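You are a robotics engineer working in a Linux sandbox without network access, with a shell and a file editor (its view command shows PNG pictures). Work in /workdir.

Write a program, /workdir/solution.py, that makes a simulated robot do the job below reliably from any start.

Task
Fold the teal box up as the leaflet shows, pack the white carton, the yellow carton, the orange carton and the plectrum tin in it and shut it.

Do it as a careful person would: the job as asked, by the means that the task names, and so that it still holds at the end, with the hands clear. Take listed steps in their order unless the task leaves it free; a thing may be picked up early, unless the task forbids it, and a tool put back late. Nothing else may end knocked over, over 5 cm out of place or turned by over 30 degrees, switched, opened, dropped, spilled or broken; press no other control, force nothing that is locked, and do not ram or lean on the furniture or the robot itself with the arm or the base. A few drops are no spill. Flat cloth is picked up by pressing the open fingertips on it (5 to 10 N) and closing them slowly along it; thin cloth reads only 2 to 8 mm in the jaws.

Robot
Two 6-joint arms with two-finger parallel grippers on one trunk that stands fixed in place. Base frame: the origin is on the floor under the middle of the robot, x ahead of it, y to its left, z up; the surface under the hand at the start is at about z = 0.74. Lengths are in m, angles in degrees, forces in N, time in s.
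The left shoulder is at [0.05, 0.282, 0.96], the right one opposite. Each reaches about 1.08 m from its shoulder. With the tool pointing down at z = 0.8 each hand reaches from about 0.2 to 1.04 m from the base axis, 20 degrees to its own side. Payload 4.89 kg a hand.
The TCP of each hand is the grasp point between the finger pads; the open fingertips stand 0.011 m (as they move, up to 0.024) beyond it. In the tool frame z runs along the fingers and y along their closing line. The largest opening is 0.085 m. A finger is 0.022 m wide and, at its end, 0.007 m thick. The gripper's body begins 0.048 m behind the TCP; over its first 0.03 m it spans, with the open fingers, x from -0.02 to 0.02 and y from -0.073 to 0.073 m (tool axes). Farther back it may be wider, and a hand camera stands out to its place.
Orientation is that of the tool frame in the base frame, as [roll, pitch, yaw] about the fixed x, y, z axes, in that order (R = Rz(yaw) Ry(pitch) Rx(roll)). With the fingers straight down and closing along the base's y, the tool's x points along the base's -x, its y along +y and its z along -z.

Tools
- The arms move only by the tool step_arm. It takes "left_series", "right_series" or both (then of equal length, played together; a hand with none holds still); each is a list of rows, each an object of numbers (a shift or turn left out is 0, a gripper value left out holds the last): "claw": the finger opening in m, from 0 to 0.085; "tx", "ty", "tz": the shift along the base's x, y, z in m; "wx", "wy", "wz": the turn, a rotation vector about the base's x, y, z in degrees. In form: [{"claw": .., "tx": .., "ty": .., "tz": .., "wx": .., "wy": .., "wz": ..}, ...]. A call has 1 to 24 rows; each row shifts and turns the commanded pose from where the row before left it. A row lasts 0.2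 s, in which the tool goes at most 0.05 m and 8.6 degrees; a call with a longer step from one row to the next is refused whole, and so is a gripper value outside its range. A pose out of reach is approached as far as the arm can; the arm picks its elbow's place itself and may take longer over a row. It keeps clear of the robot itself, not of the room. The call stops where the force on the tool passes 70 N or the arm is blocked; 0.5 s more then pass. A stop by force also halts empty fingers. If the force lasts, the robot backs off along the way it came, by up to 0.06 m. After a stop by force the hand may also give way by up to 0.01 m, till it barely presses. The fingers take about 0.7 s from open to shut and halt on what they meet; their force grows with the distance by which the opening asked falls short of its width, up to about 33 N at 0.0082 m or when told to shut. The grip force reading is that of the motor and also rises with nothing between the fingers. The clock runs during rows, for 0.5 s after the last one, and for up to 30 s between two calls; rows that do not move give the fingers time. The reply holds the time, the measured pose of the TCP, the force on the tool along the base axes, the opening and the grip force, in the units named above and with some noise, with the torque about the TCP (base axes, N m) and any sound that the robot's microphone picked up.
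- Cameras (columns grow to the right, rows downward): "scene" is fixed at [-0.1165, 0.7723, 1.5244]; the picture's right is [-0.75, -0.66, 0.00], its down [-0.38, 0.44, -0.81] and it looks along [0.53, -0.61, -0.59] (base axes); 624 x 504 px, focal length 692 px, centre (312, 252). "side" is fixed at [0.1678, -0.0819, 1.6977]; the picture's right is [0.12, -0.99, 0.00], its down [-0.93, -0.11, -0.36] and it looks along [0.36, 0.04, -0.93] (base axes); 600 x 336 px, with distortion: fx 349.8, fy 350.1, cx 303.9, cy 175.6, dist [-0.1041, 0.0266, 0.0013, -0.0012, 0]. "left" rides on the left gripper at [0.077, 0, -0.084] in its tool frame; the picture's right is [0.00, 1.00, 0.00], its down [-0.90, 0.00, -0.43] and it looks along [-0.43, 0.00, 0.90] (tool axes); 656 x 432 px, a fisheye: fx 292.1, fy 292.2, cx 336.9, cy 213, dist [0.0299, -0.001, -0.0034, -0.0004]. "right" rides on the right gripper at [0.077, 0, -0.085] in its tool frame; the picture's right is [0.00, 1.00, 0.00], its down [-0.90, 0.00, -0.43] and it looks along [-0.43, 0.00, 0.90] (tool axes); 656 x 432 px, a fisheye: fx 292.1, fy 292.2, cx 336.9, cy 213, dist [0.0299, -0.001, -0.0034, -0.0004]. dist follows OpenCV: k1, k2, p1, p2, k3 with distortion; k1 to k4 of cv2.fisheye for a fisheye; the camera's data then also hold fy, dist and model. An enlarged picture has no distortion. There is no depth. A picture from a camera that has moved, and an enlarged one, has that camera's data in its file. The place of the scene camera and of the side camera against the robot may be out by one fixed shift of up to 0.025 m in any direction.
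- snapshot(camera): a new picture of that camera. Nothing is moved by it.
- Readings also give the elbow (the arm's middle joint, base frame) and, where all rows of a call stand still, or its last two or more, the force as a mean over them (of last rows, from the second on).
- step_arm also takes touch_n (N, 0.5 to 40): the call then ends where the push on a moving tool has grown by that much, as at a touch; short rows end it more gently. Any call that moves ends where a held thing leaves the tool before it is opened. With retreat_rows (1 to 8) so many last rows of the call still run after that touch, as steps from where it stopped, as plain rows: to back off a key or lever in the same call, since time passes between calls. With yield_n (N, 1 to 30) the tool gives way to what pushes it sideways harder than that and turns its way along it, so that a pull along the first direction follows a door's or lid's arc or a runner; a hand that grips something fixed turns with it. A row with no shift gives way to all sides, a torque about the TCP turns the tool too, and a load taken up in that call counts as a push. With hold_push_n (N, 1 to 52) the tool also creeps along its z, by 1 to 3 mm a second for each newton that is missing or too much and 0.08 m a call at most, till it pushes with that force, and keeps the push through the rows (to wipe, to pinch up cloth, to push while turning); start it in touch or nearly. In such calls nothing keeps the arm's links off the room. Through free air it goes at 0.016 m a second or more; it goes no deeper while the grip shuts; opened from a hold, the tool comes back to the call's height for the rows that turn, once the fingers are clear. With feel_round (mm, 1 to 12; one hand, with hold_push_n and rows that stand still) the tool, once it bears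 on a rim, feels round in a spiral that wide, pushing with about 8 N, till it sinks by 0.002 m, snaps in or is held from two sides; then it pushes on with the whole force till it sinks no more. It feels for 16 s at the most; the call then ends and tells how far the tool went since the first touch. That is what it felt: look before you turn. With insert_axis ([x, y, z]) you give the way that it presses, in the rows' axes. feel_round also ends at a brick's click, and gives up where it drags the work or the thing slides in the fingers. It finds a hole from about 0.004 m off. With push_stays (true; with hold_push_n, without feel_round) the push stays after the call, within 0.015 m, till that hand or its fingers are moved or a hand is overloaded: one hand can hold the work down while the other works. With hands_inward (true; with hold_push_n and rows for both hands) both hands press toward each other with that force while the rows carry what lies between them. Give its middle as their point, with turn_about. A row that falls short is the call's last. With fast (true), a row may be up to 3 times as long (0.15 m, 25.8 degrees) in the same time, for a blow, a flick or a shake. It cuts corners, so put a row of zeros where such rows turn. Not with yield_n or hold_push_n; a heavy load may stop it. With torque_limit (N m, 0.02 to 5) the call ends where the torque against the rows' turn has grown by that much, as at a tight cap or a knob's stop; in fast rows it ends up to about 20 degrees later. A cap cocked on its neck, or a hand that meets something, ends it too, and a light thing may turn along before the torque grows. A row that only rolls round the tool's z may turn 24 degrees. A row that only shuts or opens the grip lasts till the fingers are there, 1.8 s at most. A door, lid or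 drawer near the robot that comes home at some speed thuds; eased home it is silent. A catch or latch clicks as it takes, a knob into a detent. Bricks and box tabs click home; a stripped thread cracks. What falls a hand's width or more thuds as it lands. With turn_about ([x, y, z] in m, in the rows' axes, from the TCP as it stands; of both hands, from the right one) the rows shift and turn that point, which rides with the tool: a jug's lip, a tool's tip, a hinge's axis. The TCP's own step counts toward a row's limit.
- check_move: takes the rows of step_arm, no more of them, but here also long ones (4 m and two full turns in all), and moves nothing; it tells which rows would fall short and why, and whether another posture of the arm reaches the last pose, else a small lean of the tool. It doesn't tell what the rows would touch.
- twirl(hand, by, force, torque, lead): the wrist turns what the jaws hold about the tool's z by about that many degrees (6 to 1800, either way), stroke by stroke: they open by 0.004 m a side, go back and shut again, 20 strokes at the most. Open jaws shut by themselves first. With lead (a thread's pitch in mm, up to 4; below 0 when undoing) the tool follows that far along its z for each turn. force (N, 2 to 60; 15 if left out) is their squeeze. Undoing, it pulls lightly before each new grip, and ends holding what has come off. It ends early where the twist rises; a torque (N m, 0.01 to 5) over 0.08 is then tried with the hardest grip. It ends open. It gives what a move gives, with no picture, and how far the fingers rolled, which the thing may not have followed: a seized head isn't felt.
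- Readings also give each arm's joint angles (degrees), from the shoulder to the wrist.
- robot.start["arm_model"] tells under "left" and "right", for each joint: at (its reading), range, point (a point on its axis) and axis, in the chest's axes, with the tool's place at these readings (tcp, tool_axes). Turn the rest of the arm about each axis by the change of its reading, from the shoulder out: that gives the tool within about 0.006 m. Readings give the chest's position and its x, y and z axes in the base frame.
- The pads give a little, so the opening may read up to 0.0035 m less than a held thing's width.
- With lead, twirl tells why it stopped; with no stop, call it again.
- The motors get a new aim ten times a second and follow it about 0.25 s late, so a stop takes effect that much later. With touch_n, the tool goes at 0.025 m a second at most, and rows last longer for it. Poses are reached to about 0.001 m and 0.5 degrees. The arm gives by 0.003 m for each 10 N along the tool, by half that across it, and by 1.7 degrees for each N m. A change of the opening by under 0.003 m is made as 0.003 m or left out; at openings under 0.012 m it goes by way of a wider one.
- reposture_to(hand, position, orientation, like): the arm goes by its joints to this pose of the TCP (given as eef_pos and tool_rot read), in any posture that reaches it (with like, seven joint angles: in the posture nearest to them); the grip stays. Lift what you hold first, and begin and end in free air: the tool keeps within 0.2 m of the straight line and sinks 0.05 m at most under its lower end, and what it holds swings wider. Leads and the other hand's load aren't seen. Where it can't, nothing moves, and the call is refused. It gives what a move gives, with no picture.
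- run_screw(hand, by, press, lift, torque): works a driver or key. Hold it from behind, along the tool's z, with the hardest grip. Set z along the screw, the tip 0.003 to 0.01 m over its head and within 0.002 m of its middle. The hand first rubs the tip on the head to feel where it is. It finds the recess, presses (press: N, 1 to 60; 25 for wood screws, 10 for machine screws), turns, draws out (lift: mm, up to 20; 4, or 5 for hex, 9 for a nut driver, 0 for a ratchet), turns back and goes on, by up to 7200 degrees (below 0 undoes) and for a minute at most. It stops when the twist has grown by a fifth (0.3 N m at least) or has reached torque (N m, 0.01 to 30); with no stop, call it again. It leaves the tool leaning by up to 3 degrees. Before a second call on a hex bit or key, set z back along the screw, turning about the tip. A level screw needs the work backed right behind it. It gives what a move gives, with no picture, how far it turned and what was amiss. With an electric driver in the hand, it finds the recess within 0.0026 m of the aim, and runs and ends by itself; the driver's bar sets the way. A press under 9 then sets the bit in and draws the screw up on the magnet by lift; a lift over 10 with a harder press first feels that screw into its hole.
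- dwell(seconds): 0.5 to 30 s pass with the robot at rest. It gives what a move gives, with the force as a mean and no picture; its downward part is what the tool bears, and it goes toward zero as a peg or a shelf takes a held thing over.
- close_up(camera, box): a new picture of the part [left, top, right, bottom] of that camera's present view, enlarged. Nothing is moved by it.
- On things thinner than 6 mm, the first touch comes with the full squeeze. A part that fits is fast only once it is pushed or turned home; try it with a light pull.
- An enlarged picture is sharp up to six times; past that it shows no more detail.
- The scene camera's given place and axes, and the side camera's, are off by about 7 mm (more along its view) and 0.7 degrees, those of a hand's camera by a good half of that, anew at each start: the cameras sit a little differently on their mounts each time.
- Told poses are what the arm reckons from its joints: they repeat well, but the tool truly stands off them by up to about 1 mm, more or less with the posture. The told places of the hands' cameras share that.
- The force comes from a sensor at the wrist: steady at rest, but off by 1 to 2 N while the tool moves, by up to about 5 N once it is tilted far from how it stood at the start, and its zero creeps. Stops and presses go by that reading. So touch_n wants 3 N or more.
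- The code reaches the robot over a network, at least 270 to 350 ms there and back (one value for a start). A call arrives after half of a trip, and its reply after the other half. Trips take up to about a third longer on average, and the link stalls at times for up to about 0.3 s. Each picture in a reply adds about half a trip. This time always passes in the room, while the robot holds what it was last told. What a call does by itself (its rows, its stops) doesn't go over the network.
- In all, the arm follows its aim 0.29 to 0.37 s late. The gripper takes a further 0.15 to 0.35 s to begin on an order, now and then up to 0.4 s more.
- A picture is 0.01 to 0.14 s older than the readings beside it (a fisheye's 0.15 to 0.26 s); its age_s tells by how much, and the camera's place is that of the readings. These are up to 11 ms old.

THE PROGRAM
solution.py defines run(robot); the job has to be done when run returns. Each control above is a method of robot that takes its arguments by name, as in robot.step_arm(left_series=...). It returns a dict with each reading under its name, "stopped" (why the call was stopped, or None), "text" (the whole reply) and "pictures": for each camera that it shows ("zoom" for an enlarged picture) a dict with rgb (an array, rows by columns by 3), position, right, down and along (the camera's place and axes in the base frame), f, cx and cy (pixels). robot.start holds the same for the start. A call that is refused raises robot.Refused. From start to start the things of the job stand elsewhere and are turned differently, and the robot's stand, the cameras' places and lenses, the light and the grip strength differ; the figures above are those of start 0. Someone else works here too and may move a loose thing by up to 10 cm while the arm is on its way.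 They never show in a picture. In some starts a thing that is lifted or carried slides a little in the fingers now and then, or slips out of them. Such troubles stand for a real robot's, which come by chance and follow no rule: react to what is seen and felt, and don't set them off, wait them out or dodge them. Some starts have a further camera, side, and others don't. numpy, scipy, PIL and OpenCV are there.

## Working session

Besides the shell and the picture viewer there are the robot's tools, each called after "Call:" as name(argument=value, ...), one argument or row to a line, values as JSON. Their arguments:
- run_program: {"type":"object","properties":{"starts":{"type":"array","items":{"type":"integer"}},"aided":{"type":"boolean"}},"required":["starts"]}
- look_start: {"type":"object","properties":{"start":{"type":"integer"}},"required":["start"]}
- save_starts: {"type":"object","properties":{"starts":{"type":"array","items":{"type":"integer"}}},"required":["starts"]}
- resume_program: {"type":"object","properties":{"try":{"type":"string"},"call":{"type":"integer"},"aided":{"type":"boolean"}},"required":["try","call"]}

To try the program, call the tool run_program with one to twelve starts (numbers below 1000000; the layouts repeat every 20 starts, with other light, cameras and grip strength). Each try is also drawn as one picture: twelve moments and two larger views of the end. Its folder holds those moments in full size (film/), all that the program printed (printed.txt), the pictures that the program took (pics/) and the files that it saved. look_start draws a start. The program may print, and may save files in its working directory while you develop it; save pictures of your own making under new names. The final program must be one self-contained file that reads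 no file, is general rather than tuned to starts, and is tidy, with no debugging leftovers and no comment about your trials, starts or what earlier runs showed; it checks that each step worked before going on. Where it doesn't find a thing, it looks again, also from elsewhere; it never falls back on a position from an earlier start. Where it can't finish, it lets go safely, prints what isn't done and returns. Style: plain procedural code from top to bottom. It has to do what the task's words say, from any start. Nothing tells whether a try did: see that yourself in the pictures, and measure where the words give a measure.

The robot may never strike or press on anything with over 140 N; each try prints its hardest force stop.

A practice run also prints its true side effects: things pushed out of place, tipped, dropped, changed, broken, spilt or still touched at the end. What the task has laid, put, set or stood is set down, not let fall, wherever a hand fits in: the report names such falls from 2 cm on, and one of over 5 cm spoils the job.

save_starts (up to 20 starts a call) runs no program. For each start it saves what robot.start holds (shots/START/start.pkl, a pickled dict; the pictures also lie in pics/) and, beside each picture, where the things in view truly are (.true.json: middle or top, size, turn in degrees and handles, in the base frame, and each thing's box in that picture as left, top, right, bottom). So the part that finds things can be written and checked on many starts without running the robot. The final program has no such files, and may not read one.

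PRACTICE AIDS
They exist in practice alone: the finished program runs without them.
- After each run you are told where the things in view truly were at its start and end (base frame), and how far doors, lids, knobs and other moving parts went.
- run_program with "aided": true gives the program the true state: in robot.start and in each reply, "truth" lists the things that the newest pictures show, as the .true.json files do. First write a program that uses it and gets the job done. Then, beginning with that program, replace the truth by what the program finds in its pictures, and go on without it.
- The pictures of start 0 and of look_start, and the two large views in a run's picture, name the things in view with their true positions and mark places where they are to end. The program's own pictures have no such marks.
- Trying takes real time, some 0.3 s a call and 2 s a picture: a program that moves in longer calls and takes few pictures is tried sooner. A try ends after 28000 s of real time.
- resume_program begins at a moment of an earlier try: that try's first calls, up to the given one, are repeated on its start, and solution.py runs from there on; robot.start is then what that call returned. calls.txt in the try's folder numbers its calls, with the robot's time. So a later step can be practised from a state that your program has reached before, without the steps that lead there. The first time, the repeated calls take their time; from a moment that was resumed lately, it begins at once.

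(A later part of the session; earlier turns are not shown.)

Call:
run_program(
  starts=[20,25],
  aided=true,
)

```text
start 20: the program ran to its end; ended at 344 s after 151 calls; force stops 0; side effects: none; picture: runs/040_start20/film.png
truly, at the start (base frame, m): teal box middle [0.498, 0.055, 0.742], turned -99.0 degrees; white carton middle [0.418, 0.225, 0.75], turned 33.0 degrees; teal box inside top [0.5, 0.055, 0.743], turned -99.0 degrees; yellow carton middle [0.521, 0.242, 0.75], turned -2.0 degrees; orange carton middle [0.574, -0.253, 0.75], turned 80.0 degrees; plectrum tin middle [0.453, -0.338, 0.748], turned 120.0 degrees; teal box left lid wing middle [0.673, 0.132, 0.742], turned to 0.0 degrees (shut 90.0, open 0.0); teal box left back ear middle [0.596, 0.155, 0.742], turned to 0.0 degrees (shut 90.0, open 0.0); teal box left side middle [0.516, 0.168, 0.742], turned to -0.0 degrees (shut 90.0, open 0.0); teal box right back ear middle [0.56, -0.07, 0.742], turned to 0.0 degrees (shut 90.0, open 0.0); teal box right lid wing middle [0.641, -0.072, 0.742], turned to 0.0 degrees (shut 90.0, open 0.0); teal box lid middle [0.654, 0.03, 0.742], turned to 0.0 degrees (shut 90.0, open 0.0); teal box back wall middle [0.579, 0.043, 0.742], turned to 0.0 degrees (shut 90.0, open 0.0); teal box left front ear middle [0.433, 0.181, 0.742], turned to -0.0 degrees (shut 90.0, open 0.0); teal box lid flap middle [0.726, 0.019, 0.741], turned to 0.0 degrees (shut 90.0, open 0.0); teal box right side middle [0.48, -0.057, 0.742], turned to -0.0 degrees (shut 90.0, open 0.0)
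truly, at the end (base frame, m): teal box middle [0.522, 0.0, 0.742], turned -95.0 degrees; white carton middle [0.378, 0.25, 0.75], turned 0.0 degrees; teal box inside top [0.524, 0.0, 0.743], turned -95.0 degrees; yellow carton middle [0.521, 0.242, 0.75], turned -2.0 degrees; orange carton middle [0.574, -0.253, 0.75], turned 80.0 degrees; plectrum tin middle [0.453, -0.338, 0.748], turned 120.0 degrees; teal box right side middle [0.514, -0.097, 0.763], turned to 75.7 degrees (shut 90.0, open 0.0); teal box left side middle [0.531, 0.095, 0.764], turned to 81.2 degrees (shut 90.0, open 0.0); teal box left front ear middle [0.447, 0.095, 0.765], turned to 13.8 degrees (shut 90.0, open 0.0); teal box right back ear middle [0.595, -0.104, 0.763], turned to -0.1 degrees (shut 90.0, open 0.0); teal box right front ear middle [0.43, -0.09, 0.763], turned to -0.5 degrees (shut 90.0, open 0.0); teal box left back ear middle [0.611, 0.088, 0.764], turned to -1.4 degrees (shut 90.0, open 0.0); teal box right lid wing middle [0.674, -0.117, 0.742], turned to 0.0 degrees (shut 90.0, open 0.0); teal box left lid wing middle [0.692, 0.089, 0.742], turned to 0.1 degrees (shut 90.0, open 0.0); teal box front wall middle [0.441, 0.007, 0.742], turned to 0.0 degrees (shut 90.0, open 0.0); teal box wall top middle [0.415, 0.009, 0.742], turned to 0.7 degrees (shut 90.0, open 0.0)
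truly, parts that move: teal box left lid wing turns from 90 (shut) to 0 (open) degrees: 0 at the start, 0 to 0.1 on the way, 0.1 at the end; teal box left back ear turns from 90 (shut) to 0 (open) degrees: 0 at the start, -13.1 to 0.1 on the way, -1.4 at the end; teal box left side turns from 90 (shut) to 0 (open) degrees: -0 at the start, -0 to 140.7 on the way, 81.2 at the end; teal box right back ear turns from 90 (shut) to 0 (open) degrees: 0 at the start, -13.6 to 0.1 on the way, -0.1 at the end; teal box right lid wing turns from 90 (shut) to 0 (open) degrees: 0 at the start, 0 to 0 on the way, 0 at the end; teal box lid turns from 90 (shut) to 0 (open) degrees: 0 at the start, 0 to 0 on the way, -0 at the end; teal box back wall turns from 90 (shut) to 0 (open) degrees: 0 at the start, 0 to 2.9 on the way, 0 at the end; teal box left front ear turns from 90 (shut) to 0 (open) degrees: -0 at the start, -13.1 to 31.2 on the way, 13.8 at the end
Trying again to fold the left front ear: the left front ear stands at 14 degrees only
Trying again to fold the left front ear: the box does not slide to its place
Trying again to fold the left front ear: the box does not slide to its place
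Trying again to fold the left front ear: the box does not slide to its place
The job is not done: could not fold the left front ear

start 25: the program ran to its end; ended at 108 s after 51 calls; force stops 0; side effects: none; picture: runs/040_start25/film.png
truly, at the start (base frame, m): teal box middle [0.49, 0.043, 0.741], turned 97.0 degrees; white carton middle [0.367, 0.375, 0.75], turned -44.0 degrees; teal box inside top [0.488, 0.042, 0.743], turned 97.0 degrees; yellow carton middle [0.475, 0.318, 0.75], turned -32.0 degrees; orange carton middle [0.476, -0.152, 0.75], turned -92.0 degrees; plectrum tin middle [0.379, -0.2, 0.748], turned -135.0 degrees; teal box left side middle [0.505, -0.071, 0.741], turned to 0.0 degrees (shut 90.0, open 0.0); teal box left front ear middle [0.588, -0.06, 0.741], turned to -0.0 degrees (shut 90.0, open 0.0); teal box left back ear middle [0.424, -0.081, 0.741], turned to 0.0 degrees (shut 90.0, open 0.0); teal box front wall middle [0.571, 0.053, 0.741], turned to -0.0 degrees (shut 90.0, open 0.0); teal box wall top middle [0.597, 0.056, 0.741], turned to -0.0 degrees (shut 90.0, open 0.0); teal box inner wall middle [0.622, 0.06, 0.741], turned to -0.0 degrees (shut 90.0, open 0.0); teal box back wall middle [0.409, 0.032, 0.741], turned to -0.0 degrees (shut 90.0, open 0.0); teal box left lid wing middle [0.344, -0.081, 0.741], turned to 0.0 degrees (shut 90.0, open 0.0); teal box right front ear middle [0.559, 0.166, 0.741], turned to -0.0 degrees (shut 90.0, open 0.0); teal box lid middle [0.333, 0.022, 0.741], turned to -0.0 degrees (shut 90.0, open 0.0)
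truly, at the end (base frame, m): teal box middle [0.49, 0.042, 0.742], turned 97.0 degrees; white carton middle [0.367, 0.375, 0.75], turned -44.0 degrees; teal box inside top [0.488, 0.042, 0.743], turned 97.0 degrees; yellow carton middle [0.475, 0.318, 0.75], turned -32.0 degrees; orange carton middle [0.476, -0.152, 0.75], turned -92.0 degrees; plectrum tin middle [0.379, -0.2, 0.748], turned -135.0 degrees; teal box left back ear middle [0.424, -0.081, 0.742], turned to 0.0 degrees (shut 90.0, open 0.0); teal box right side middle [0.475, 0.156, 0.742], turned to -0.0 degrees (shut 90.0, open 0.0); teal box left side middle [0.505, -0.071, 0.742], turned to 0.0 degrees (shut 90.0, open 0.0); teal box right front ear middle [0.559, 0.166, 0.742], turned to 0.0 degrees (shut 90.0, open 0.0); teal box right back ear middle [0.395, 0.145, 0.742], turned to 0.0 degrees (shut 90.0, open 0.0); teal box left lid wing middle [0.344, -0.081, 0.741], turned to 0.0 degrees (shut 90.0, open 0.0); teal box left front ear middle [0.588, -0.06, 0.742], turned to 0.0 degrees (shut 90.0, open 0.0); teal box right lid wing middle [0.317, 0.124, 0.742], turned to 0.0 degrees (shut 90.0, open 0.0); teal box back wall middle [0.409, 0.032, 0.741], turned to -0.0 degrees (shut 90.0, open 0.0); teal box front wall middle [0.571, 0.053, 0.742], turned to 0.0 degrees (shut 90.0, open 0.0)
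truly, parts that move: teal box left side turns from 90 (shut) to 0 (open) degrees: 0 at the start, 0 to 0 on the way, 0 at the end; teal box left front ear turns from 90 (shut) to 0 (open) degrees: -0 at the start, -0 to -0 on the way, 0 at the end; teal box left back ear turns from 90 (shut) to 0 (open) degrees: 0 at the start, 0 to 0 on the way, 0 at the end; teal box front wall turns from 90 (shut) to 0 (open) degrees: -0 at the start, -0 to -0 on the way, 0 at the end; teal box wall top turns from 90 (shut) to 0 (open) degrees: -0 at the start, -0 to -0 on the way, -0 at the end; teal box inner wall turns from 90 (shut) to 0 (open) degrees: -0 at the start, -0 to -0 on the way, -0 at the end; teal box back wall turns from 90 (shut) to 0 (open) degrees: -0 at the start, -0 to -0 on the way, -0 at the end; teal box left lid wing turns from 90 (shut) to 0 (open) degrees: 0 at the start, 0 to 0 on the way, 0 at the end
Trying again to move the orange carton aside: the fingers met something on the way down
Trying again to move the orange carton aside: the fingers met something on the way down
Trying again to move the orange carton aside: the fingers met something on the way down
Trying again to move the orange carton aside: the fingers met something on the way down
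The job is not done: could not move the orange carton aside
```

```bash
cd /workdir && ls dev dev/old && wc -l dev/*.py && cat dev/core.py
```

```text
dev:
core.py
dbg.py
dry.py
e1.py
e2.py
e3.py
fold.py
job.py
last.sh
lay.py
lib0.py
mk.py
mk.sh
mont.py
old
see.py
t1.py
t2.py
t3.py
t4.py
t5.py
t6.py
things.py
track.py
util.py
vw.py

dev/old:
core.py
dbg.py
dry.py
e1.py
e2.py
e3.py
fold.py
lay.py
lib0.py
mont.py
see.py
t1.py
t2.py
t3.py
t4.py
t5.py
things.py
util.py
  173 dev/core.py
   90 dev/dbg.py
  119 dev/dry.py
   24 dev/e1.py
   23 dev/e2.py
   22 dev/e3.py
  291 dev/fold.py
  252 dev/job.py
   14 dev/lay.py
   80 dev/lib0.py
   24 dev/mk.py
   15 dev/mont.py
  177 dev/see.py
   17 dev/t1.py
   35 dev/t2.py
   17 dev/t3.py
   19 dev/t4.py
   17 dev/t5.py
   17 dev/t6.py
   82 dev/things.py
   52 dev/track.py
   29 dev/util.py
   29 dev/vw.py
 1618 total
"""Folds the teal box, packs the three cartons and the plectrum tin in it and shuts it.

Lengths are in mm and angles in degrees. The box frame has its origin on the table under the middle of the
box's floor, y toward the lid and x to the right. A waypoint is (place of the TCP, rotation, opening).
"""
import re

import cv2
import numpy as np
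from scipy.spatial.transform import Rotation as Rot

HANDS = ("left", "right")
UP = np.array([0.0, 0.0, 1.0])
S = {}


class Snag(Exception):
    """A move or a look went wrong; the step can be tried again."""


class GiveUp(Exception):
    """A step keeps failing."""


# ---------------------------------------------------------------- frames and moves

def cosd(a):
    return np.cos(np.radians(a))


def sind(a):
    return np.sin(np.radians(a))


def wrapped(a, period=360):
    return (a + period / 2) % period - period / 2


def heading(a):
    return np.array([cosd(a), sind(a), 0.0])


def turned(a):
    return Rot.from_euler("z", a, degrees=True)


def other(hand):
    return "left" if hand == "right" else "right"


def side_of(hand):
    return 1 if hand == "right" else -1


def outward(hand):
    return 0 if hand == "right" else 180


def world(p):
    box = S["box"]
    return turned(box["yaw"]).apply(p) + [box["x"], box["y"], box["z"]]


def local(p):
    return turned(-S["box"]["yaw"]).apply(p - world([0, 0, 0]))


def measured(hand):
    return 1000 * np.array(S["reply"][hand + "_eef_pos"]), Rot.from_euler("xyz", S["reply"][hand + "_tool_rot"], degrees=True)


def force(hand):
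    return np.array(S["reply"].get(hand + "_mean force", S["reply"][hand + "_ft_force"]), float)


def gap(hand):
    return 1000 * S["reply"][hand + "_opening"]


def finger_length(opening):
    """How far the fingertips stand beyond the TCP."""
    return np.sqrt(57.15 ** 2 - (opening / 2 - 5.2) ** 2) - 32.9


def fingertips(hand):
    p, R = measured(hand)
    return p + R.apply([0, 0, finger_length(gap(hand))])


def attitude(camera, lean=0.0, toward=0.0, sideways=0.0):
    """Fingers down with the camera at that heading; then the top of the hand is leant over."""
    x = heading(camera)
    upright = Rot.from_matrix(np.column_stack([x, np.cross(-UP, x), -UP]))
    return Rot.from_rotvec(lean * heading(toward + 90), degrees=True) * Rot.from_rotvec([0, sideways, 0], degrees=True) * upright


def spot(p, R, opening=0.0, finger=0):
    """Waypoint with the inner corner of one fingertip (finger = +-1), or the middle of both, at p."""
    return np.array(p, float) - R.apply([0, finger * opening / 2, finger_length(opening)]), R, opening


def tip(p, R, opening=0.0, finger=0):
    """The same, given in the box frame."""
    return spot(world(p), turned(S["box"]["yaw"]) * R, opening, finger)


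def shifted(hand, shift):
    p, R, opening = S["aim"][hand]
    return p + np.array(shift, float), R, opening


def above(point, height):
    p, R, opening = point
    return p + UP * max(0.0, S["box"]["z"] + height - (p + R.apply([0, 0, finger_length(opening)]))[2]), R, opening


def risen(hand, height=75):
    return above(S["aim"][hand], height)


def slowly(step, point):
    return point + (step,)


def rows_of(paths, step, turn):
    """Cuts the hands' paths into equally many poses, no more than step and turn apart."""
    poses = {hand: [S["aim"][hand]] for hand in paths}
    for points in zip(*paths.values()):
        legs = [(poses[hand], point, (point[1] * poses[hand][-1][1].inv()).as_rotvec(degrees=True)) for hand, point in zip(paths, points)]
        n = max(max(np.linalg.norm(point[0] - done[-1][0]) / (point[3:] or [step])[0], np.linalg.norm(twist) / turn) for done, point, twist in legs)
        n = max(1, int(np.ceil(n - 1e-6)))
        for done, point, twist in legs:
            p, R, _ = done[-1]
            done += [(p + (point[0] - p) * k / n, Rot.from_rotvec(twist * k / n, degrees=True) * R, point[2]) for k in range(1, n + 1)]
    return poses


def move(paths, step=40.0, turn=8.0, still=0, loaded=False, **options):
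    """Runs the hands along their waypoints. True if a touch ended the move."""
    poses = {hand: p[1:] + p[-1:] * still for hand, p in rows_of(paths, step, turn).items()}
    done, total = 0, len(poses[next(iter(paths))])
    while done < total:
        series = {hand + "_series": [] for hand in paths}
        for hand in paths:
            for p, R, opening in poses[hand][done:done + 24]:
                p0, R0, opening0 = S["aim"][hand]
                numbers = np.r_[(p - p0) / 1000, (R * R0.inv()).as_rotvec(degrees=True)].tolist()
                claw = {"claw": float(opening) / 1000} if opening != opening0 else {}
                series[hand + "_series"].append(dict(zip(("tx", "ty", "tz", "wx", "wy", "wz"), numbers), **claw))
                S["aim"][hand] = p, R, opening
        S["reply"] = S["robot"].step_arm(**series, **options)
        stop = S["reply"]["stopped"] or ("out of reach" if "out of reach" in S["reply"]["text"] else None)
        if not stop:
            done += 24
            continue
        row = re.search(r"row (\d+)", stop)
        done = min(total, done + (int(row.group(1)) if row else 1)) - 1
        for hand in paths:
            S["aim"][hand] = measured(hand) + (poses[hand][done][2],)
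            S["holding"].pop(hand, None)
        if "as much as was asked" in stop:
            return True
        if loaded or "left the tool" not in stop:
            raise Snag(stop)
        done = 1 + min(range(max(0, done - 6), done + 1), key=lambda i: sum(np.linalg.norm(poses[h][i][0] - S["aim"][h][0]) for h in paths))
    for hand in set(S["holding"]) & set(paths):
        del S["holding"][hand]
        S["aim"][hand] = (measured(hand)[0] + 0.4 * UP,) + S["aim"][hand][1:]
    return False


def go(hand, *points, **options):
    return move({hand: points}, **options)
```

```bash
cd /workdir && cat dev/fold.py
```

```text
# ---------------------------------------------------------------- holding and shifting the box

def retire(hand, ahead=30):
    """Lifts a hand to its place beside the box, from where its camera overlooks it."""
    s = side_of(hand)
    go(hand, risen(hand), spot(world([0, 0, 0]) + [ahead, -150 * s, 160], attitude(-90 * s, 20, -90 * s), 60))


def stand_aside(hand):
    go(hand, risen(hand), spot(world([0, 0, 0]) + [-20, -270 * side_of(hand), 190], attitude(180), 36))


def press_on(hand, point, against=None, push=30):
    """Sets the fingertips on the box and leaves them pressing. The push leans a little against the coming pull."""
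    axis = -UP - [0.15, 0, 0] + (0 if against is None else 0.15 * heading(against + S["box"]["yaw"]))
    near = (point[0] + 12 * UP,) + point[1:]
    go(hand, risen(hand), above(near, 80), near, slowly(5, (point[0] + UP,) + point[1:]))
    go(hand, S["aim"][hand], still=4, hold_push_n=push, push_stays=True, insert_axis=axis.tolist())
    S["aim"][hand] = shifted(hand, 0.45 * push * axis)


def hold(hand, x, y, against=None, opening=60, camera=None, lean=20, watch=30):
    """Holds the card down with one hand, and sights the box afresh with the other."""
    settle()
    retire(other(hand), watch)
    if S["holding"].get(hand) != (x, y):
        R = attitude(outward(hand) if camera is None else camera, lean, outward(hand))
        press_on(hand, tip([x, y, 3 + 9 * sind(lean)], R, opening), against)
        S["holding"][hand] = x, y
    sight_box(other(hand))
    if np.linalg.norm(local(fingertips(hand)) - [x, y, 5]) > 10:
        raise Snag("the holding fingers are not where they belong")


def slide_path(box, station):
    """Poses (x, y, yaw) that take the box to a station; it turns where it stays clear of the leaflet."""
    turn = wrapped(station[2] - box["yaw"])
    keys = [(box["x"], box["y"], box["yaw"], 0), (*station[:2], box["yaw"] + turn, 0)]
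    keys = np.array([(x - 45 * sind(yaw), y + 45 * cosd(yaw), yaw) for x, y, yaw, _ in keys])
    if abs(turn) > 40:
        x = min(keys[1, 0], S["table"]["leaflet"] - 245)
        keys = np.array([keys[0], (x, keys[1, 1], keys[0, 2]), (x, *keys[1, 1:]), keys[1]])
    middles = np.vstack([np.linspace(a, b, 2 + int(np.abs((b - a) / [10, 10, 3]).max())) for a, b in zip(keys, keys[1:])])
    return [(x + 45 * sind(yaw), y - 45 * cosd(yaw), yaw) for x, y, yaw in middles]


def settle():
    """Slides the box to its station under two spread fingertips, if it is not there."""
    for _ in range(4):
        box, station = S["box"], S["station"]
        if station is None or np.hypot(box["x"] - station[0], box["y"] - station[1]) < 10 and abs(wrapped(box["yaw"] - station[2])) < 5:
            return
        path = slide_path(box, station)
        R = attitude(180 - (path[-1][2] + path[0][2]) / 2)
        stand_aside("left")
        go("right", risen("right"), tip([0, 0, 80], R, 76), tip([0, 0, 15], R, 76), slowly(4, tip([0, 0, -5], R, 76)))
        go("right", *[spot([x, y, box["z"] - 5], turned(yaw) * R, 76) for x, y, yaw in path[1:]])
        box.update(zip(("x", "y", "yaw"), station))
        retire("right")
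        sight_box("right")
    raise Snag("the box does not slide to its place")


# ---------------------------------------------------------------- folding

def confirm(hand, name, least, watch=30):
    retire(hand, watch)
    sight_box(hand, name)
    if S["box"][name] < least:
        raise Snag(f"the {name} stands at {S['box'][name]:.0f} degrees only")


def pushed_back(hand, out):
    return force(hand) @ heading(out + S["box"]["yaw"])


def edge_finger(hinge, out, camera):
    """Gives waypoints for the outer finger of half-open jaws: so far out from a hinge, so high."""
    R = attitude(camera, 10, out)
    finger = np.sign(R.apply([0, 1, 0]) @ heading(out))
    return lambda u, z: tip(np.array([*hinge, 0.0]) + u * heading(out) + z * UP, R, 36, finger)


def prise(hand, at, out, length, angle):
    """Catches the free edge of a flat panel with one pad and swings it up; it then stays ajar."""
    go(hand, above(at(length + 7, 0), 75), at(length + 7, 5))
    if not go(hand, at(length + 7, -4), step=2, touch_n=4):
        raise Snag("no table under the finger")
    z = S["aim"][hand][0][2] - at(length + 7, 0)[0][2] - 0.7
    r = length - 7
    go(hand, at(length + 2, z), at(r, z), step=4)
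    for _ in range(3):
        missing = 14 + S["attempt"] - pushed_back(hand, out)
        if missing < 2:
            break
        r -= missing / 2.5
        go(hand, at(r, z))
    go(hand, *[at(r * cosd(a), z + (r + 1.5) * sind(a)) for a in np.linspace(0, angle, 10)[1:]], step=8)
    if pushed_back(hand, out) < 2.5:
        raise Snag("the edge of the card got away")
    go(hand, at(length + 7, (r + 1.5) * sind(angle)), step=10)


def bend(hand, at, length, angle, seconds):
    """Gets under a panel that stands ajar and bends it over; card springs back by about two fifths."""
    r = 0.72 * length
    under = [at(length + 7, 50), at(length + 7, 4), at(length - 1, 4), at(0.82 * length, 0.3 * length), at(0.6 * length, 0.5 * length), at(0.3 * length, 0.58 * length)]
    over = [at(r * cosd(a) + 1.5 * sind(a), 1.5 + r * sind(a) - 1.5 * cosd(a)) for a in np.linspace(90, angle, 5)]
    go(hand, *under[int(local(fingertips(hand))[2] < 50):], *over, step=10, still=5 * seconds)
    go(hand, at(-0.3 * length, 0.8 * length), at(0.3 * length, 0.9 * length), at(0.8 * length, length + 10), at(0.8 * length, 75), step=20)


def crease(hand, name, hinge, camera, length, angle, seconds=0, ajar=45):
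    out = PANELS[name][2]
    at = edge_finger(hinge, out, camera)
    if S["box"][name] < 15:
        prise(hand, at, out, length, ajar)
    bend(hand, at, length, angle, seconds)


def fold_side(hand):
    s, name = side_of(hand), hand + " side"
    hold(other(hand), -40 * s, 0, outward(hand))
    crease(hand, name, (91.5 * s, 0), -90, 45, 149, 4)
    S["box"][name] = 83
    confirm(hand, name, 72)


def fold_ear(hand, end):
    """Sweeps an ear of a standing side round into the box with the pad of one finger."""
    s, name, e = side_of(hand), f"{hand} {end} ear", -1 if end == "front" else 1
    hold(other(hand), -40 * s, 0)

    def at(inward, beyond, z=12.5):
        return tip([s * (91.5 - inward), e * (56 + beyond), z], attitude(-90), 60, s)

    go(hand, at(-30, 36, 75), at(-30, 36))
    go(hand, at(-12, 36), at(0, 36), at(12, 33), at(22, 22), at(26, 8), at(27, -8), at(26, -24), at(22, -36), step=9, still=3)
    go(hand, at(30, -20), at(32, 0), at(28, 24), at(28, 24, 75), step=20)
    S["box"][name] = 85
    confirm(hand, name, 65)


def start_roll():
    """Creases the inner wall, which then stands up as a handle for the front wall."""
    hold("left", -42, -88, -90, opening=0, camera=-90, lean=22)
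    crease("right", "inner", (15, -107.5), 0, 47.5, 100, ajar=55)
    S["box"].update(ledge=27, inner=27)
    confirm("right", "inner", 12)


def ray(a):
    """The way a panel points that lay toward the front and has been swung up by a."""
    return np.array([0, -cosd(a), sind(a)])


def raise_front():
    def pinch(wall, slope, opening, r=22):
        return tip(np.array([15, -59, 1.5]) + 45.2 * ray(wall) + r * ray(slope), attitude(0, 90 - slope, -90), opening)

    hold("left", -48, 55, -90)
    go("right", above(pinch(0, 70, 70, 75), 110), pinch(0, 70, 70, 75), pinch(0, 70, 70))
    go("right", pinch(0, 70, 0), still=2)
    if gap("right") < 1:
        raise Snag("the inner wall is not between the fingers")
    go("right", *[pinch(a, 70 + 0.42 * a, 0) for a in np.linspace(0, 78, 7)[1:]], step=6)
    go("right", pinch(62, 96, 0), pinch(45, 85, 0), pinch(45, 85, 70), pinch(45, 85, 70, 70), step=15)
    S["box"].update(front=40, ledge=25, inner=25)
    confirm("right", "front", 30)


def on_inner_wall(x, wall, roll, r, off=0):
    """A point on the back of the inner wall and its normal, with the front wall at wall and rolled in by roll."""
    normal = ray(wall + roll - 90)
    return np.array([x, -59, 1.5]) + 45.2 * ray(wall) + 6.7 * ray(wall + roll / 2) + r * ray(wall + roll) + (1.5 + off) * normal, normal


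def roll_front():
    """One hand stands the front wall up and tips the inner wall over; the other squeezes the two together."""
    def push(wall, roll, lean=0, r=28, off=0):
        (p, normal), R = on_inner_wall(32, wall, roll, r, off), attitude(-90, lean, -90, 12)
        across = R.apply([1, 0, 0])
        return tip(p + 5 * normal + 6 * across * np.clip(6 * across @ normal, -1, 1) + R.apply([0, 0, 5]), R)

    def straddle(roll, lean, slack=1):
        p, R = on_inner_wall(-32, 90, roll, 36)[0], attitude(180, lean, -90, -15)
        return tip(p, R, (p[1] + 60.5 + slack) / cosd(lean), np.sign(R.apply([0, 1, 0])[1]))

    hold("left", -48, 55, -90)
    first = push(40, 40, 12, 22, off=12)
    go("right", above(first, 125), above(first, 90), first)
    go("right", push(45, 48, 12, 22), push(60, 55, 8, 22), push(75, 58, 4, 24), push(90, 60, 0, 26), step=9)
    go("right", push(90, 75), push(90, 90), push(90, 105), push(90, 118), step=5)
    first = straddle(112, 18, 12)
    go("left", risen("left"), (first[0] + 50 * UP,) + first[1:], (first[0] + 6 * UP,) + first[1:])
    go("left", straddle(115, 18, 3), straddle(125, 14), step=4, still=2)
    go("right", shifted("right", [10, 0, 25]), shifted("right", [10, -60, 60]))
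    for points in ([straddle(138, 8), straddle(150, 3)], [straddle(160, 0)], [straddle(170, 0)], [straddle(180, 0)]):
        go("left", *points, step=3, still=2)
    go("left", S["aim"]["left"][:2] + (0,), still=4)
    squeezed = gap("left")
    go("left", S["aim"]["left"][:2] + (30,), still=4)
    if not 6 < squeezed < 13:
        raise Snag("the inner wall has not rolled in")
    S["box"].update({name: 90 for name in PANELS if "side" in name or "front" in name}, ledge=80, inner=100)


def lock_front():
    """Presses on top of the rolled wall till its tabs click into the floor."""
    stand_aside("right")
    retire("left")
    sight_box("left")
    for x in (-45, 45):
        go("left", risen("left", 65), tip([x, -55, 65], attitude(-90)), still=1)
        go("left", tip([x, -55, 52], attitude(-90)), slowly(3, tip([x, -55, 38], attitude(-90))), still=2)
    S["box"].update(ledge=90, inner=90)
    retire("left")
    sight_box("left")


def fold_wing(hand):
    s, name = side_of(hand), hand + " wing"
    hold(other(hand), -45 * s, 160, outward(hand), watch=110)
    crease(hand, name, (87 * s, 173), -90, 38, 168, 2)
    S["box"][name] = 95
    confirm(hand, name, 85, 110)


def fold_flap():
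    """The flap is bent less than square: its spring against the front wall is what keeps the lid shut."""
    hold("left", -45, 160, 90, lean=24, watch=110)
    crease("right", "flap", (42, 212), 0, 36.5, 126)
    S["box"]["flap"] = 65
    confirm("right", "flap", 50, 110)


def raise_back():
    """Lifts lid and back wall by a wing; they then stay half up."""
    def pinch(wall, opening, depth=14):
        return tip(np.array([86, 59, 1.5]) + 103 * ray(180 - wall) + depth * ray(90 - wall), attitude(-90, wall - 30, -90), opening)

    hold("left", -35, -22, opening=0, camera=-90, lean=15, watch=110)
    go("right", pinch(0, 36, 75), pinch(0, 36))
    go("right", pinch(0, 0), still=1)
    if gap("right") < 1:
        raise Snag("the wing is not between the fingers")
    go("right", *[pinch(a, 0) for a in np.linspace(0, 88, 12)[1:]], step=12, still=10)
    go("right", *[pinch(a, 0) for a in np.linspace(88, 52, 6)[1:]], step=12)
    go("right", pinch(52, 36), still=1)
    go("right", pinch(52, 36, 75))
    S["box"]["back"] = 41
    confirm("right", "back", 30)


def shut_lid():
    """The rear finger swings the lid over while the front finger tucks the flap in behind the front wall."""
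    def rear(p, lean, opening):
        R = attitude(0, lean, -90)
        return tip(p, R, opening, np.sign(R.apply([0, 1, 0])[1]))

    def behind(wall, off=0):
        return rear([30, 60.5 + 153 * cosd(wall) + off, 153 * sind(wall) - 14], 0, 80)

    def on_lid(angle, r):
        return np.array([30, 60, 46.5]) + r * ray(90 - angle) + 1.5 * ray(180 - angle)

    def tuck(angle, flap):
        p = on_lid(angle, 72)
        d = p - (on_lid(angle, 108) - 1.5 * ray(180 - angle) + 23 * ray(90 - angle - flap) + 1.5 * ray(180 - angle - flap))
        return rear(p, np.degrees(np.arctan2(d[2], d[1])), np.linalg.norm(d))

    retire("right")
    sight_box("right")
    press_on("left", tip([-58, -59, 51], attitude(-90, 20, -90, -24)), push=25)
    S["holding"]["left"] = -58, -59
    sight_box("right")
    first = behind(36, 12)
    go("right", risen("right", 160), above(first, 160), first)
    go("right", *[behind(a) for a in (40, 50, 60, 70, 80)], step=12)
    go("right", *[rear(on_lid(a, r), 0, 80) for a, r in ((10, 88), (25, 82), (40, 76), (55, 72))], step=10)
    go("right", tuck(56, 60), still=2, step=5)
    go("right", tuck(57, 75), tuck(59, 90), tuck(62, 102), step=2, still=2)
    go("right", tuck(68, 102), tuck(74, 101), step=3)
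    go("right", rear(on_lid(75, 72), 10, 50), rear(on_lid(76, 72), 3, 62), rear(on_lid(77, 72), 0, 75), step=2, still=1)
    go("right", rear(on_lid(85, 74), 0, 75), rear(on_lid(92, 76), 0, 75), step=4, still=3)
    stand_aside("left")
    go("right", risen("right", 110), step=10, still=5)
    S["box"].update(back=90, lid=90, flap=88)
    confirm("right", "lid", 84)
```

```bash
cd /workdir && cat dev/job.py dev/track.py
```

```text
# ---------------------------------------------------------------- handling the cartons and the tin

def width_of(name):
    return 48 if name == TIN else 32


def height_of(name):
    return 16 if name == TIN else 20


def core_of(name, at, yaw):
    """Points along a thing's middle; it reaches half its width beyond them."""
    return at[:2] + np.outer([0] if name == TIN else [-29, -15, 0, 15, 29], heading(yaw)[:2])


def room(points, name):
    """Distance from these points to the nearest thing other than that one."""
    return min(np.linalg.norm(points[:, None] - core_of(n, t["at"], t["yaw"]), axis=2).min() - width_of(n) / 2 for n, t in S["things"].items() if n != name)


def grip_heading(name):
    """Where the camera points when the jaws stand across a thing."""
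    thing = S["things"][name]
    if name != TIN:
        return 180 + wrapped(thing["yaw"], 180)
    return max((180, 210, 150, 240, 120, 270), key=lambda a: min(30, room(thing["at"][:2] + np.outer([-38, 38], heading(a + 90)[:2]), name)))


def pick_up(hand, name):
    thing, wide = S["things"][name], width_of(name) + 16

    def at(height, opening=wide):
        return spot(thing["at"] + height * UP, attitude(grip_heading(name)), opening)

    go(hand, risen(hand, 110), above(at(35), 110), at(35), still=1)
    for _ in range(4):
        moved = sight_thing(hand, name)
        go(hand, above(at(35), 75 if moved > 20 else 0), at(35), still=1)
        if moved < 3:
            break
    else:
        raise Snag("it does not lie still")
    if go(hand, at(-12), step=5, touch_n=5):
        raise Snag("the fingers met something on the way down")
    go(hand, at(-12, width_of(name) - 3), still=2)
    S["load"] = hand, name
    go(hand, at(18, width_of(name) - 3), step=12, loaded=True)


def put_down(hand, name, at, camera, route):
    """Carries what a hand holds along a route of fingertip places and sets it down with its top at at."""
    R, opening = attitude(camera), S["aim"][hand][2]
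    go(hand, *[spot(p, R, opening) for p in route], step=25, still=1, loaded=True)
    held = sight_held(hand, name)
    twist = turned(0 if name == TIN else wrapped(camera - held["yaw"], 180))
    p = at + twist.apply(fingertips(hand) - held["at"])
    go(hand, spot([*p[:2], route[-1][2]], twist * R, opening), loaded=True)
    go(hand, slowly(5, spot(p + 8 * UP, twist * R, opening)), spot(p - 6 * UP, twist * R, opening), step=2, touch_n=4, loaded=True)
    if fingertips(hand)[2] > p[2] + 8:
        raise Snag("it met something on the way down")
    let_go()
    S["things"][name].update(at=at, yaw=camera)
    go(hand, spot(at + 55 * UP, R, width_of(name) + 8), step=15, still=1)
    if sight_thing(hand, name) > 10:
        raise Snag("it does not lie where it was put")


def let_go():
    hand, name = S["load"]
    S["load"] = None
    go(hand, S["aim"][hand][:2] + (width_of(name) + 8,), still=2)
    go(hand, shifted(hand, 25 * UP), step=12)


def hand_for(name):
    return "left" if S["things"][name]["at"][1] > S["box"]["y"] else "right"


def clearance(name, at, yaw, y):
    """How far a thing at that place is from the work: the strip round y, and all that the blank slides over."""
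    core, outline = core_of(name, at, yaw), np.vstack([points[::2] for points, _ in RIMS.values()])
    swept = np.vstack([turned(a).apply(outline)[:, :2] + [u, v] for u, v, a in slide_path(S["box"], (S["station"][0], y, -90))[::2]])
    return min(abs(core[:, 1] - y).min() - 174, np.linalg.norm(core[:, None] - swept, axis=2).min() - 10) - width_of(name) / 2


def in_the_way(y):
    return [name for name, thing in S["things"].items() if clearance(name, thing["at"], thing["yaw"], y) < 0]


def move_aside(name):
    thing, table, hand = S["things"][name], S["table"], hand_for(name)
    stand_aside(other(hand))
    pick_up(hand, name)
    places = [np.array([x, y, S["box"]["z"] + height_of(name)]) for x in np.arange(max(table["edge"] + 80, 380), min(table["leaflet"] - 130, 680), 20)
              for y in np.arange(table["right"] + 120, table["left"] - 120, 20) if (y - S["box"]["y"]) * side_of(hand) < 0]
    for place in sorted(places, key=lambda p: np.linalg.norm(p - thing["at"])):
        if room(core_of(name, place, 0), name) > width_of(name) / 2 + 35 and clearance(name, place, 0, S["station"][1]) > 20:
            return put_down(hand, name, place, 180, [place + 18 * UP])
    raise GiveUp(f"there is no free place for the {name}")


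def pack(name, x):
    hand = hand_for(name)
    s = side_of(hand)
    stand_aside(other(hand))
    retire(hand)
    sight_box(hand)
    pick_up(hand, name)
    route = [world([165 * s, 0, 38]), world([145 * s, 0, 67]), world([x, 3, 67])]
    put_down(hand, name, world([x, 3, 3 + height_of(name)]), S["box"]["yaw"] + (outward(hand) if name == TIN else -90) + 360, route)


def close_ranks():
    """Pushes the cartons together to the left, which makes room for the tin."""
    R = attitude(0)
    stand_aside("left")
    retire("right")
    sight_box("right")
    go("right", tip([75, 3, 80], R, 30), tip([75, 3, 55], R, 30))
    if go("right", tip([75, 3, 13], R, 30), step=5, touch_n=5):
        raise Snag("the fingers met something on the way down")
    go("right", tip([32, 3, 13], R, 30), step=5)
    go("right", tip([40, 3, 13], R, 30), tip([40, 3, 75], R, 30))
    for name, x in zip(CARTONS, (-59, -27, 5)):
        S["things"][name]["at"] = world([x, 3, 23])
    retire("right")
    sight_box("right")


# ---------------------------------------------------------------- the job

def look_round(places):
    """Both hands look from these fingertip places (x, y, distance to either side, height, camera, lean, toward)."""
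    views = []
    for x, y, spread, height, camera, lean, toward in places:
        move({hand: [spot([x, y - spread * side_of(hand), S["box"]["z"] + height], attitude(180 + camera * side_of(hand), lean, -toward * side_of(hand)))]
              for hand in HANDS}, still=1)
        views += [look(hand) for hand in HANDS]
    return views


def survey():
    """Finds the blank, trues the hands' cameras on it, feels the table's height and finds the things to pack."""
    box = S["box"]
    move({hand: [risen(hand, 345)] for hand in HANDS})
    views = look_round([(470, 0, 190, 345, 0, 12, 0), (630, 0, 190, 345, 0, 8, 0)])
    box.update(search_box(views, {**box, "x": 550, "y": 0}, range(-180, 180, 4), (300, 350)))
    x, y, _ = world([0, 45, 0])
    views += look_round([(x - 20, y, 110, 215, 90, 0, 0), (x - 60, y, 150, 190, 0, 15, 90)])
    pose, agreement = fit_box(views, box, {"x": 30, "y": 30, "yaw": 10, "z": 5}, True, (14, 10, 6, 4, 3, 3))
    if agreement < 0.8:
        raise Snag("the flat blank is not clearly seen")
    box.update(pose)
    upright = turned(-box["yaw"]) * attitude(180)
    go("right", tip([0, 0, 75], upright), tip([0, 0, 15], upright))
    if not go("right", tip([0, 0, -12], upright), step=1.5, touch_n=4):
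        raise Snag("no table under the finger")
    box["z"] = fingertips("right")[2] - 3 + 0.3 * force("right")[2]
    go("right", risen("right"), spot([x - 60, y - 150, box["z"] + 190], attitude(180, 15, -90)), still=1)
    pose, agreement = fit_box(views + [look("right")], box, {"x": 30, "y": 30, "yaw": 10}, True, (10, 6, 4, 3, 3))
    box.update(pose)
    if fit_box([look("right")], box, {"x": 1, "y": 1}, spans=(3,))[1] < 0.8:
        raise Snag("the blank has been moved")
    S["table"] = measure_table(views[:4])
    find_things(views)


def station(near, far, wish):
    """A place for the box with that much room before and behind its middle, as near to wish as may be."""
    return max(S["table"]["edge"] + near, min(wish, S["table"]["leaflet"] - far)), S["station"][1], -90


def stand_back():
    if S["load"]:
        go(S["load"][0], shifted(S["load"][0], -70 * UP), step=3, touch_n=4)
        let_go()
    for hand in sorted(HANDS, key=lambda h: h in S["holding"]):
        stand_aside(hand)


def insist(what, step, *arguments):
    """Runs a step till its own checks pass."""
    for S["attempt"] in range(4):
        try:
            if S["attempt"]:
                stand_back()
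            return step(*arguments)
        except Snag as snag:
            print(f"Trying again to {what}: {snag}")
    raise GiveUp(f"could not {what}")


def prepare():
    insist("find the blank and the things to pack", survey)
    S["station"] = 0, 0, -90
    S["station"] = station(183, 275, 520)
    y = min(range(-50, 51, 10), key=lambda y: (len(in_the_way(y)), abs(y)))
    S["station"] = S["station"][0], y, -90
    for name in in_the_way(y):
        insist(f"move the {name} aside", move_aside, name)


def fold_tray():
    for hand in ("right", "left"):
        insist(f"fold the {hand} side", fold_side, hand)
    for hand in ("left", "right"):
        insist(f"fold the {hand} front ear", fold_ear, hand, "front")
    insist("crease the inner wall", start_roll)
    insist("raise the front wall", raise_front)
    insist("roll the front wall", roll_front)
    insist("lock the front wall", lock_front)


def fold_lid():
    S["station"] = station(95, 305, 500)
    for hand in ("left", "right"):
        insist(f"fold the {hand} back ear", fold_ear, hand, "back")
    insist("fold the right wing", fold_wing, "right")
    insist("fold the flap", fold_flap)
    insist("fold the left wing", fold_wing, "left")
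    S["station"] = station(95, 250, 500)
    insist("raise the back wall", raise_back)


def fill():
    S["station"] = None
    for name, x in zip(CARTONS, (-55, -6, 43)):
        insist(f"pack the {name}", pack, name, x)
    insist("push the cartons together", close_ranks)
    insist(f"pack the {TIN}", pack, TIN, 51)


def begin(robot):
    S.update(robot=robot, reply=robot.start, holding={}, load=None, station=None, attempt=0, fix={hand: np.zeros(6) for hand in HANDS},
             box={"x": 500.0, "y": 0.0, "z": 740.0, "yaw": -90.0, **dict.fromkeys(list(PANELS)[1:], 0.0)})
    S["aim"] = {hand: measured(hand) + (round(gap(hand)),) for hand in HANDS}


def run(robot):
    begin(robot)
    try:
        prepare()
        fold_tray()
        fold_lid()
        fill()
        insist("shut the lid", shut_lid)
        print("The box is folded, packed and shut.")
    except (GiveUp, robot.Refused) as reason:
        print(f"The job is not done: {reason}")
    stand_back()


def find_things(views):
    """Finds the three cartons and the tin. The palest carton is the white one, the reddest the orange one."""
    table = S["table"]
    for more in ([], [(table["edge"] + 170, 0, 320, 220, 0, 10, 0), (table["edge"] + 320, 0, 320, 220, 0, 10, 0)]):
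        views = views + look_round(more)
        cartons, tins = [[f for view in views for f in finder(view, np.array([520, -220 * side_of(view["hand"]), S["box"]["z"] + height]), 300)
                          if table["edge"] + 15 < f["at"][0] < table["leaflet"] - 20 and table["right"] + 40 < f["at"][1] < table["left"] - 40]
                         for finder, height in ((cartons_in, 20), (tins_in, 16))]
        if len(apart(cartons)) >= 3 and tins:
            break
    else:
        raise Snag("not all four things are in sight")
    best = apart(cartons)[:3]
    for one in best:
        r, g, b = np.mean([f["colour"] for f in cartons if np.linalg.norm(f["at"] - one["at"]) < 20], axis=0)
        one["pallor"], one["hue"] = b / r, (g - b) / (r - b + 1)
    white, *coloured = sorted(best, key=lambda f: -f["pallor"])
    S["things"] = dict(zip(CARTONS + (TIN,), [white, *sorted(coloured, key=lambda f: -f["hue"]), apart(tins)[0]]))


def closely(view, name, at, yaw):
    if name == TIN:
        return tins_in(view, at, 8, 0.5, 0.6)
    return cartons_in(view, at, 16, 0.5, yaw + np.arange(-6, 6.1, 1.5), 0.7)


def sight_thing(hand, name):
    """Finds a thing again under a hand's camera, and tells how far it is from where it was thought to be."""
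    view, thing = look(hand), S["things"][name]
    others = [t["at"] for n, t in S["things"].items() if n != name]
    for rough in (tins_in if name == TIN else cartons_in)(view, thing["at"], 140):
        for fine in closely(view, name, rough["at"], rough["yaw"])[:1]:
            if all(np.linalg.norm((fine["at"] - at)[:2]) > 20 for at in others):
                moved = np.linalg.norm(fine["at"] - thing["at"]) + 0.5 * abs(wrapped(fine["yaw"] - thing["yaw"], 180)) * (name != TIN)
                thing.update(at=fine["at"], yaw=fine["yaw"])
                return moved
    raise Snag(f"the {name} is not in sight")


def sight_held(hand, name):
    across = S["aim"][hand][1].apply([1, 0, 0])
    found = closely(look(hand), name, fingertips(hand) + 12 * UP, np.degrees(np.arctan2(across[1], across[0])))
    if not found:
        raise Snag(f"the {name} is not between the fingers")
    return found[0]


def sight_box(hand, *changed):
    pose, agreement = fit_box([look(hand)], S["box"], {"x": 8, "y": 8, "yaw": 4})
    S["box"].update(pose)
```

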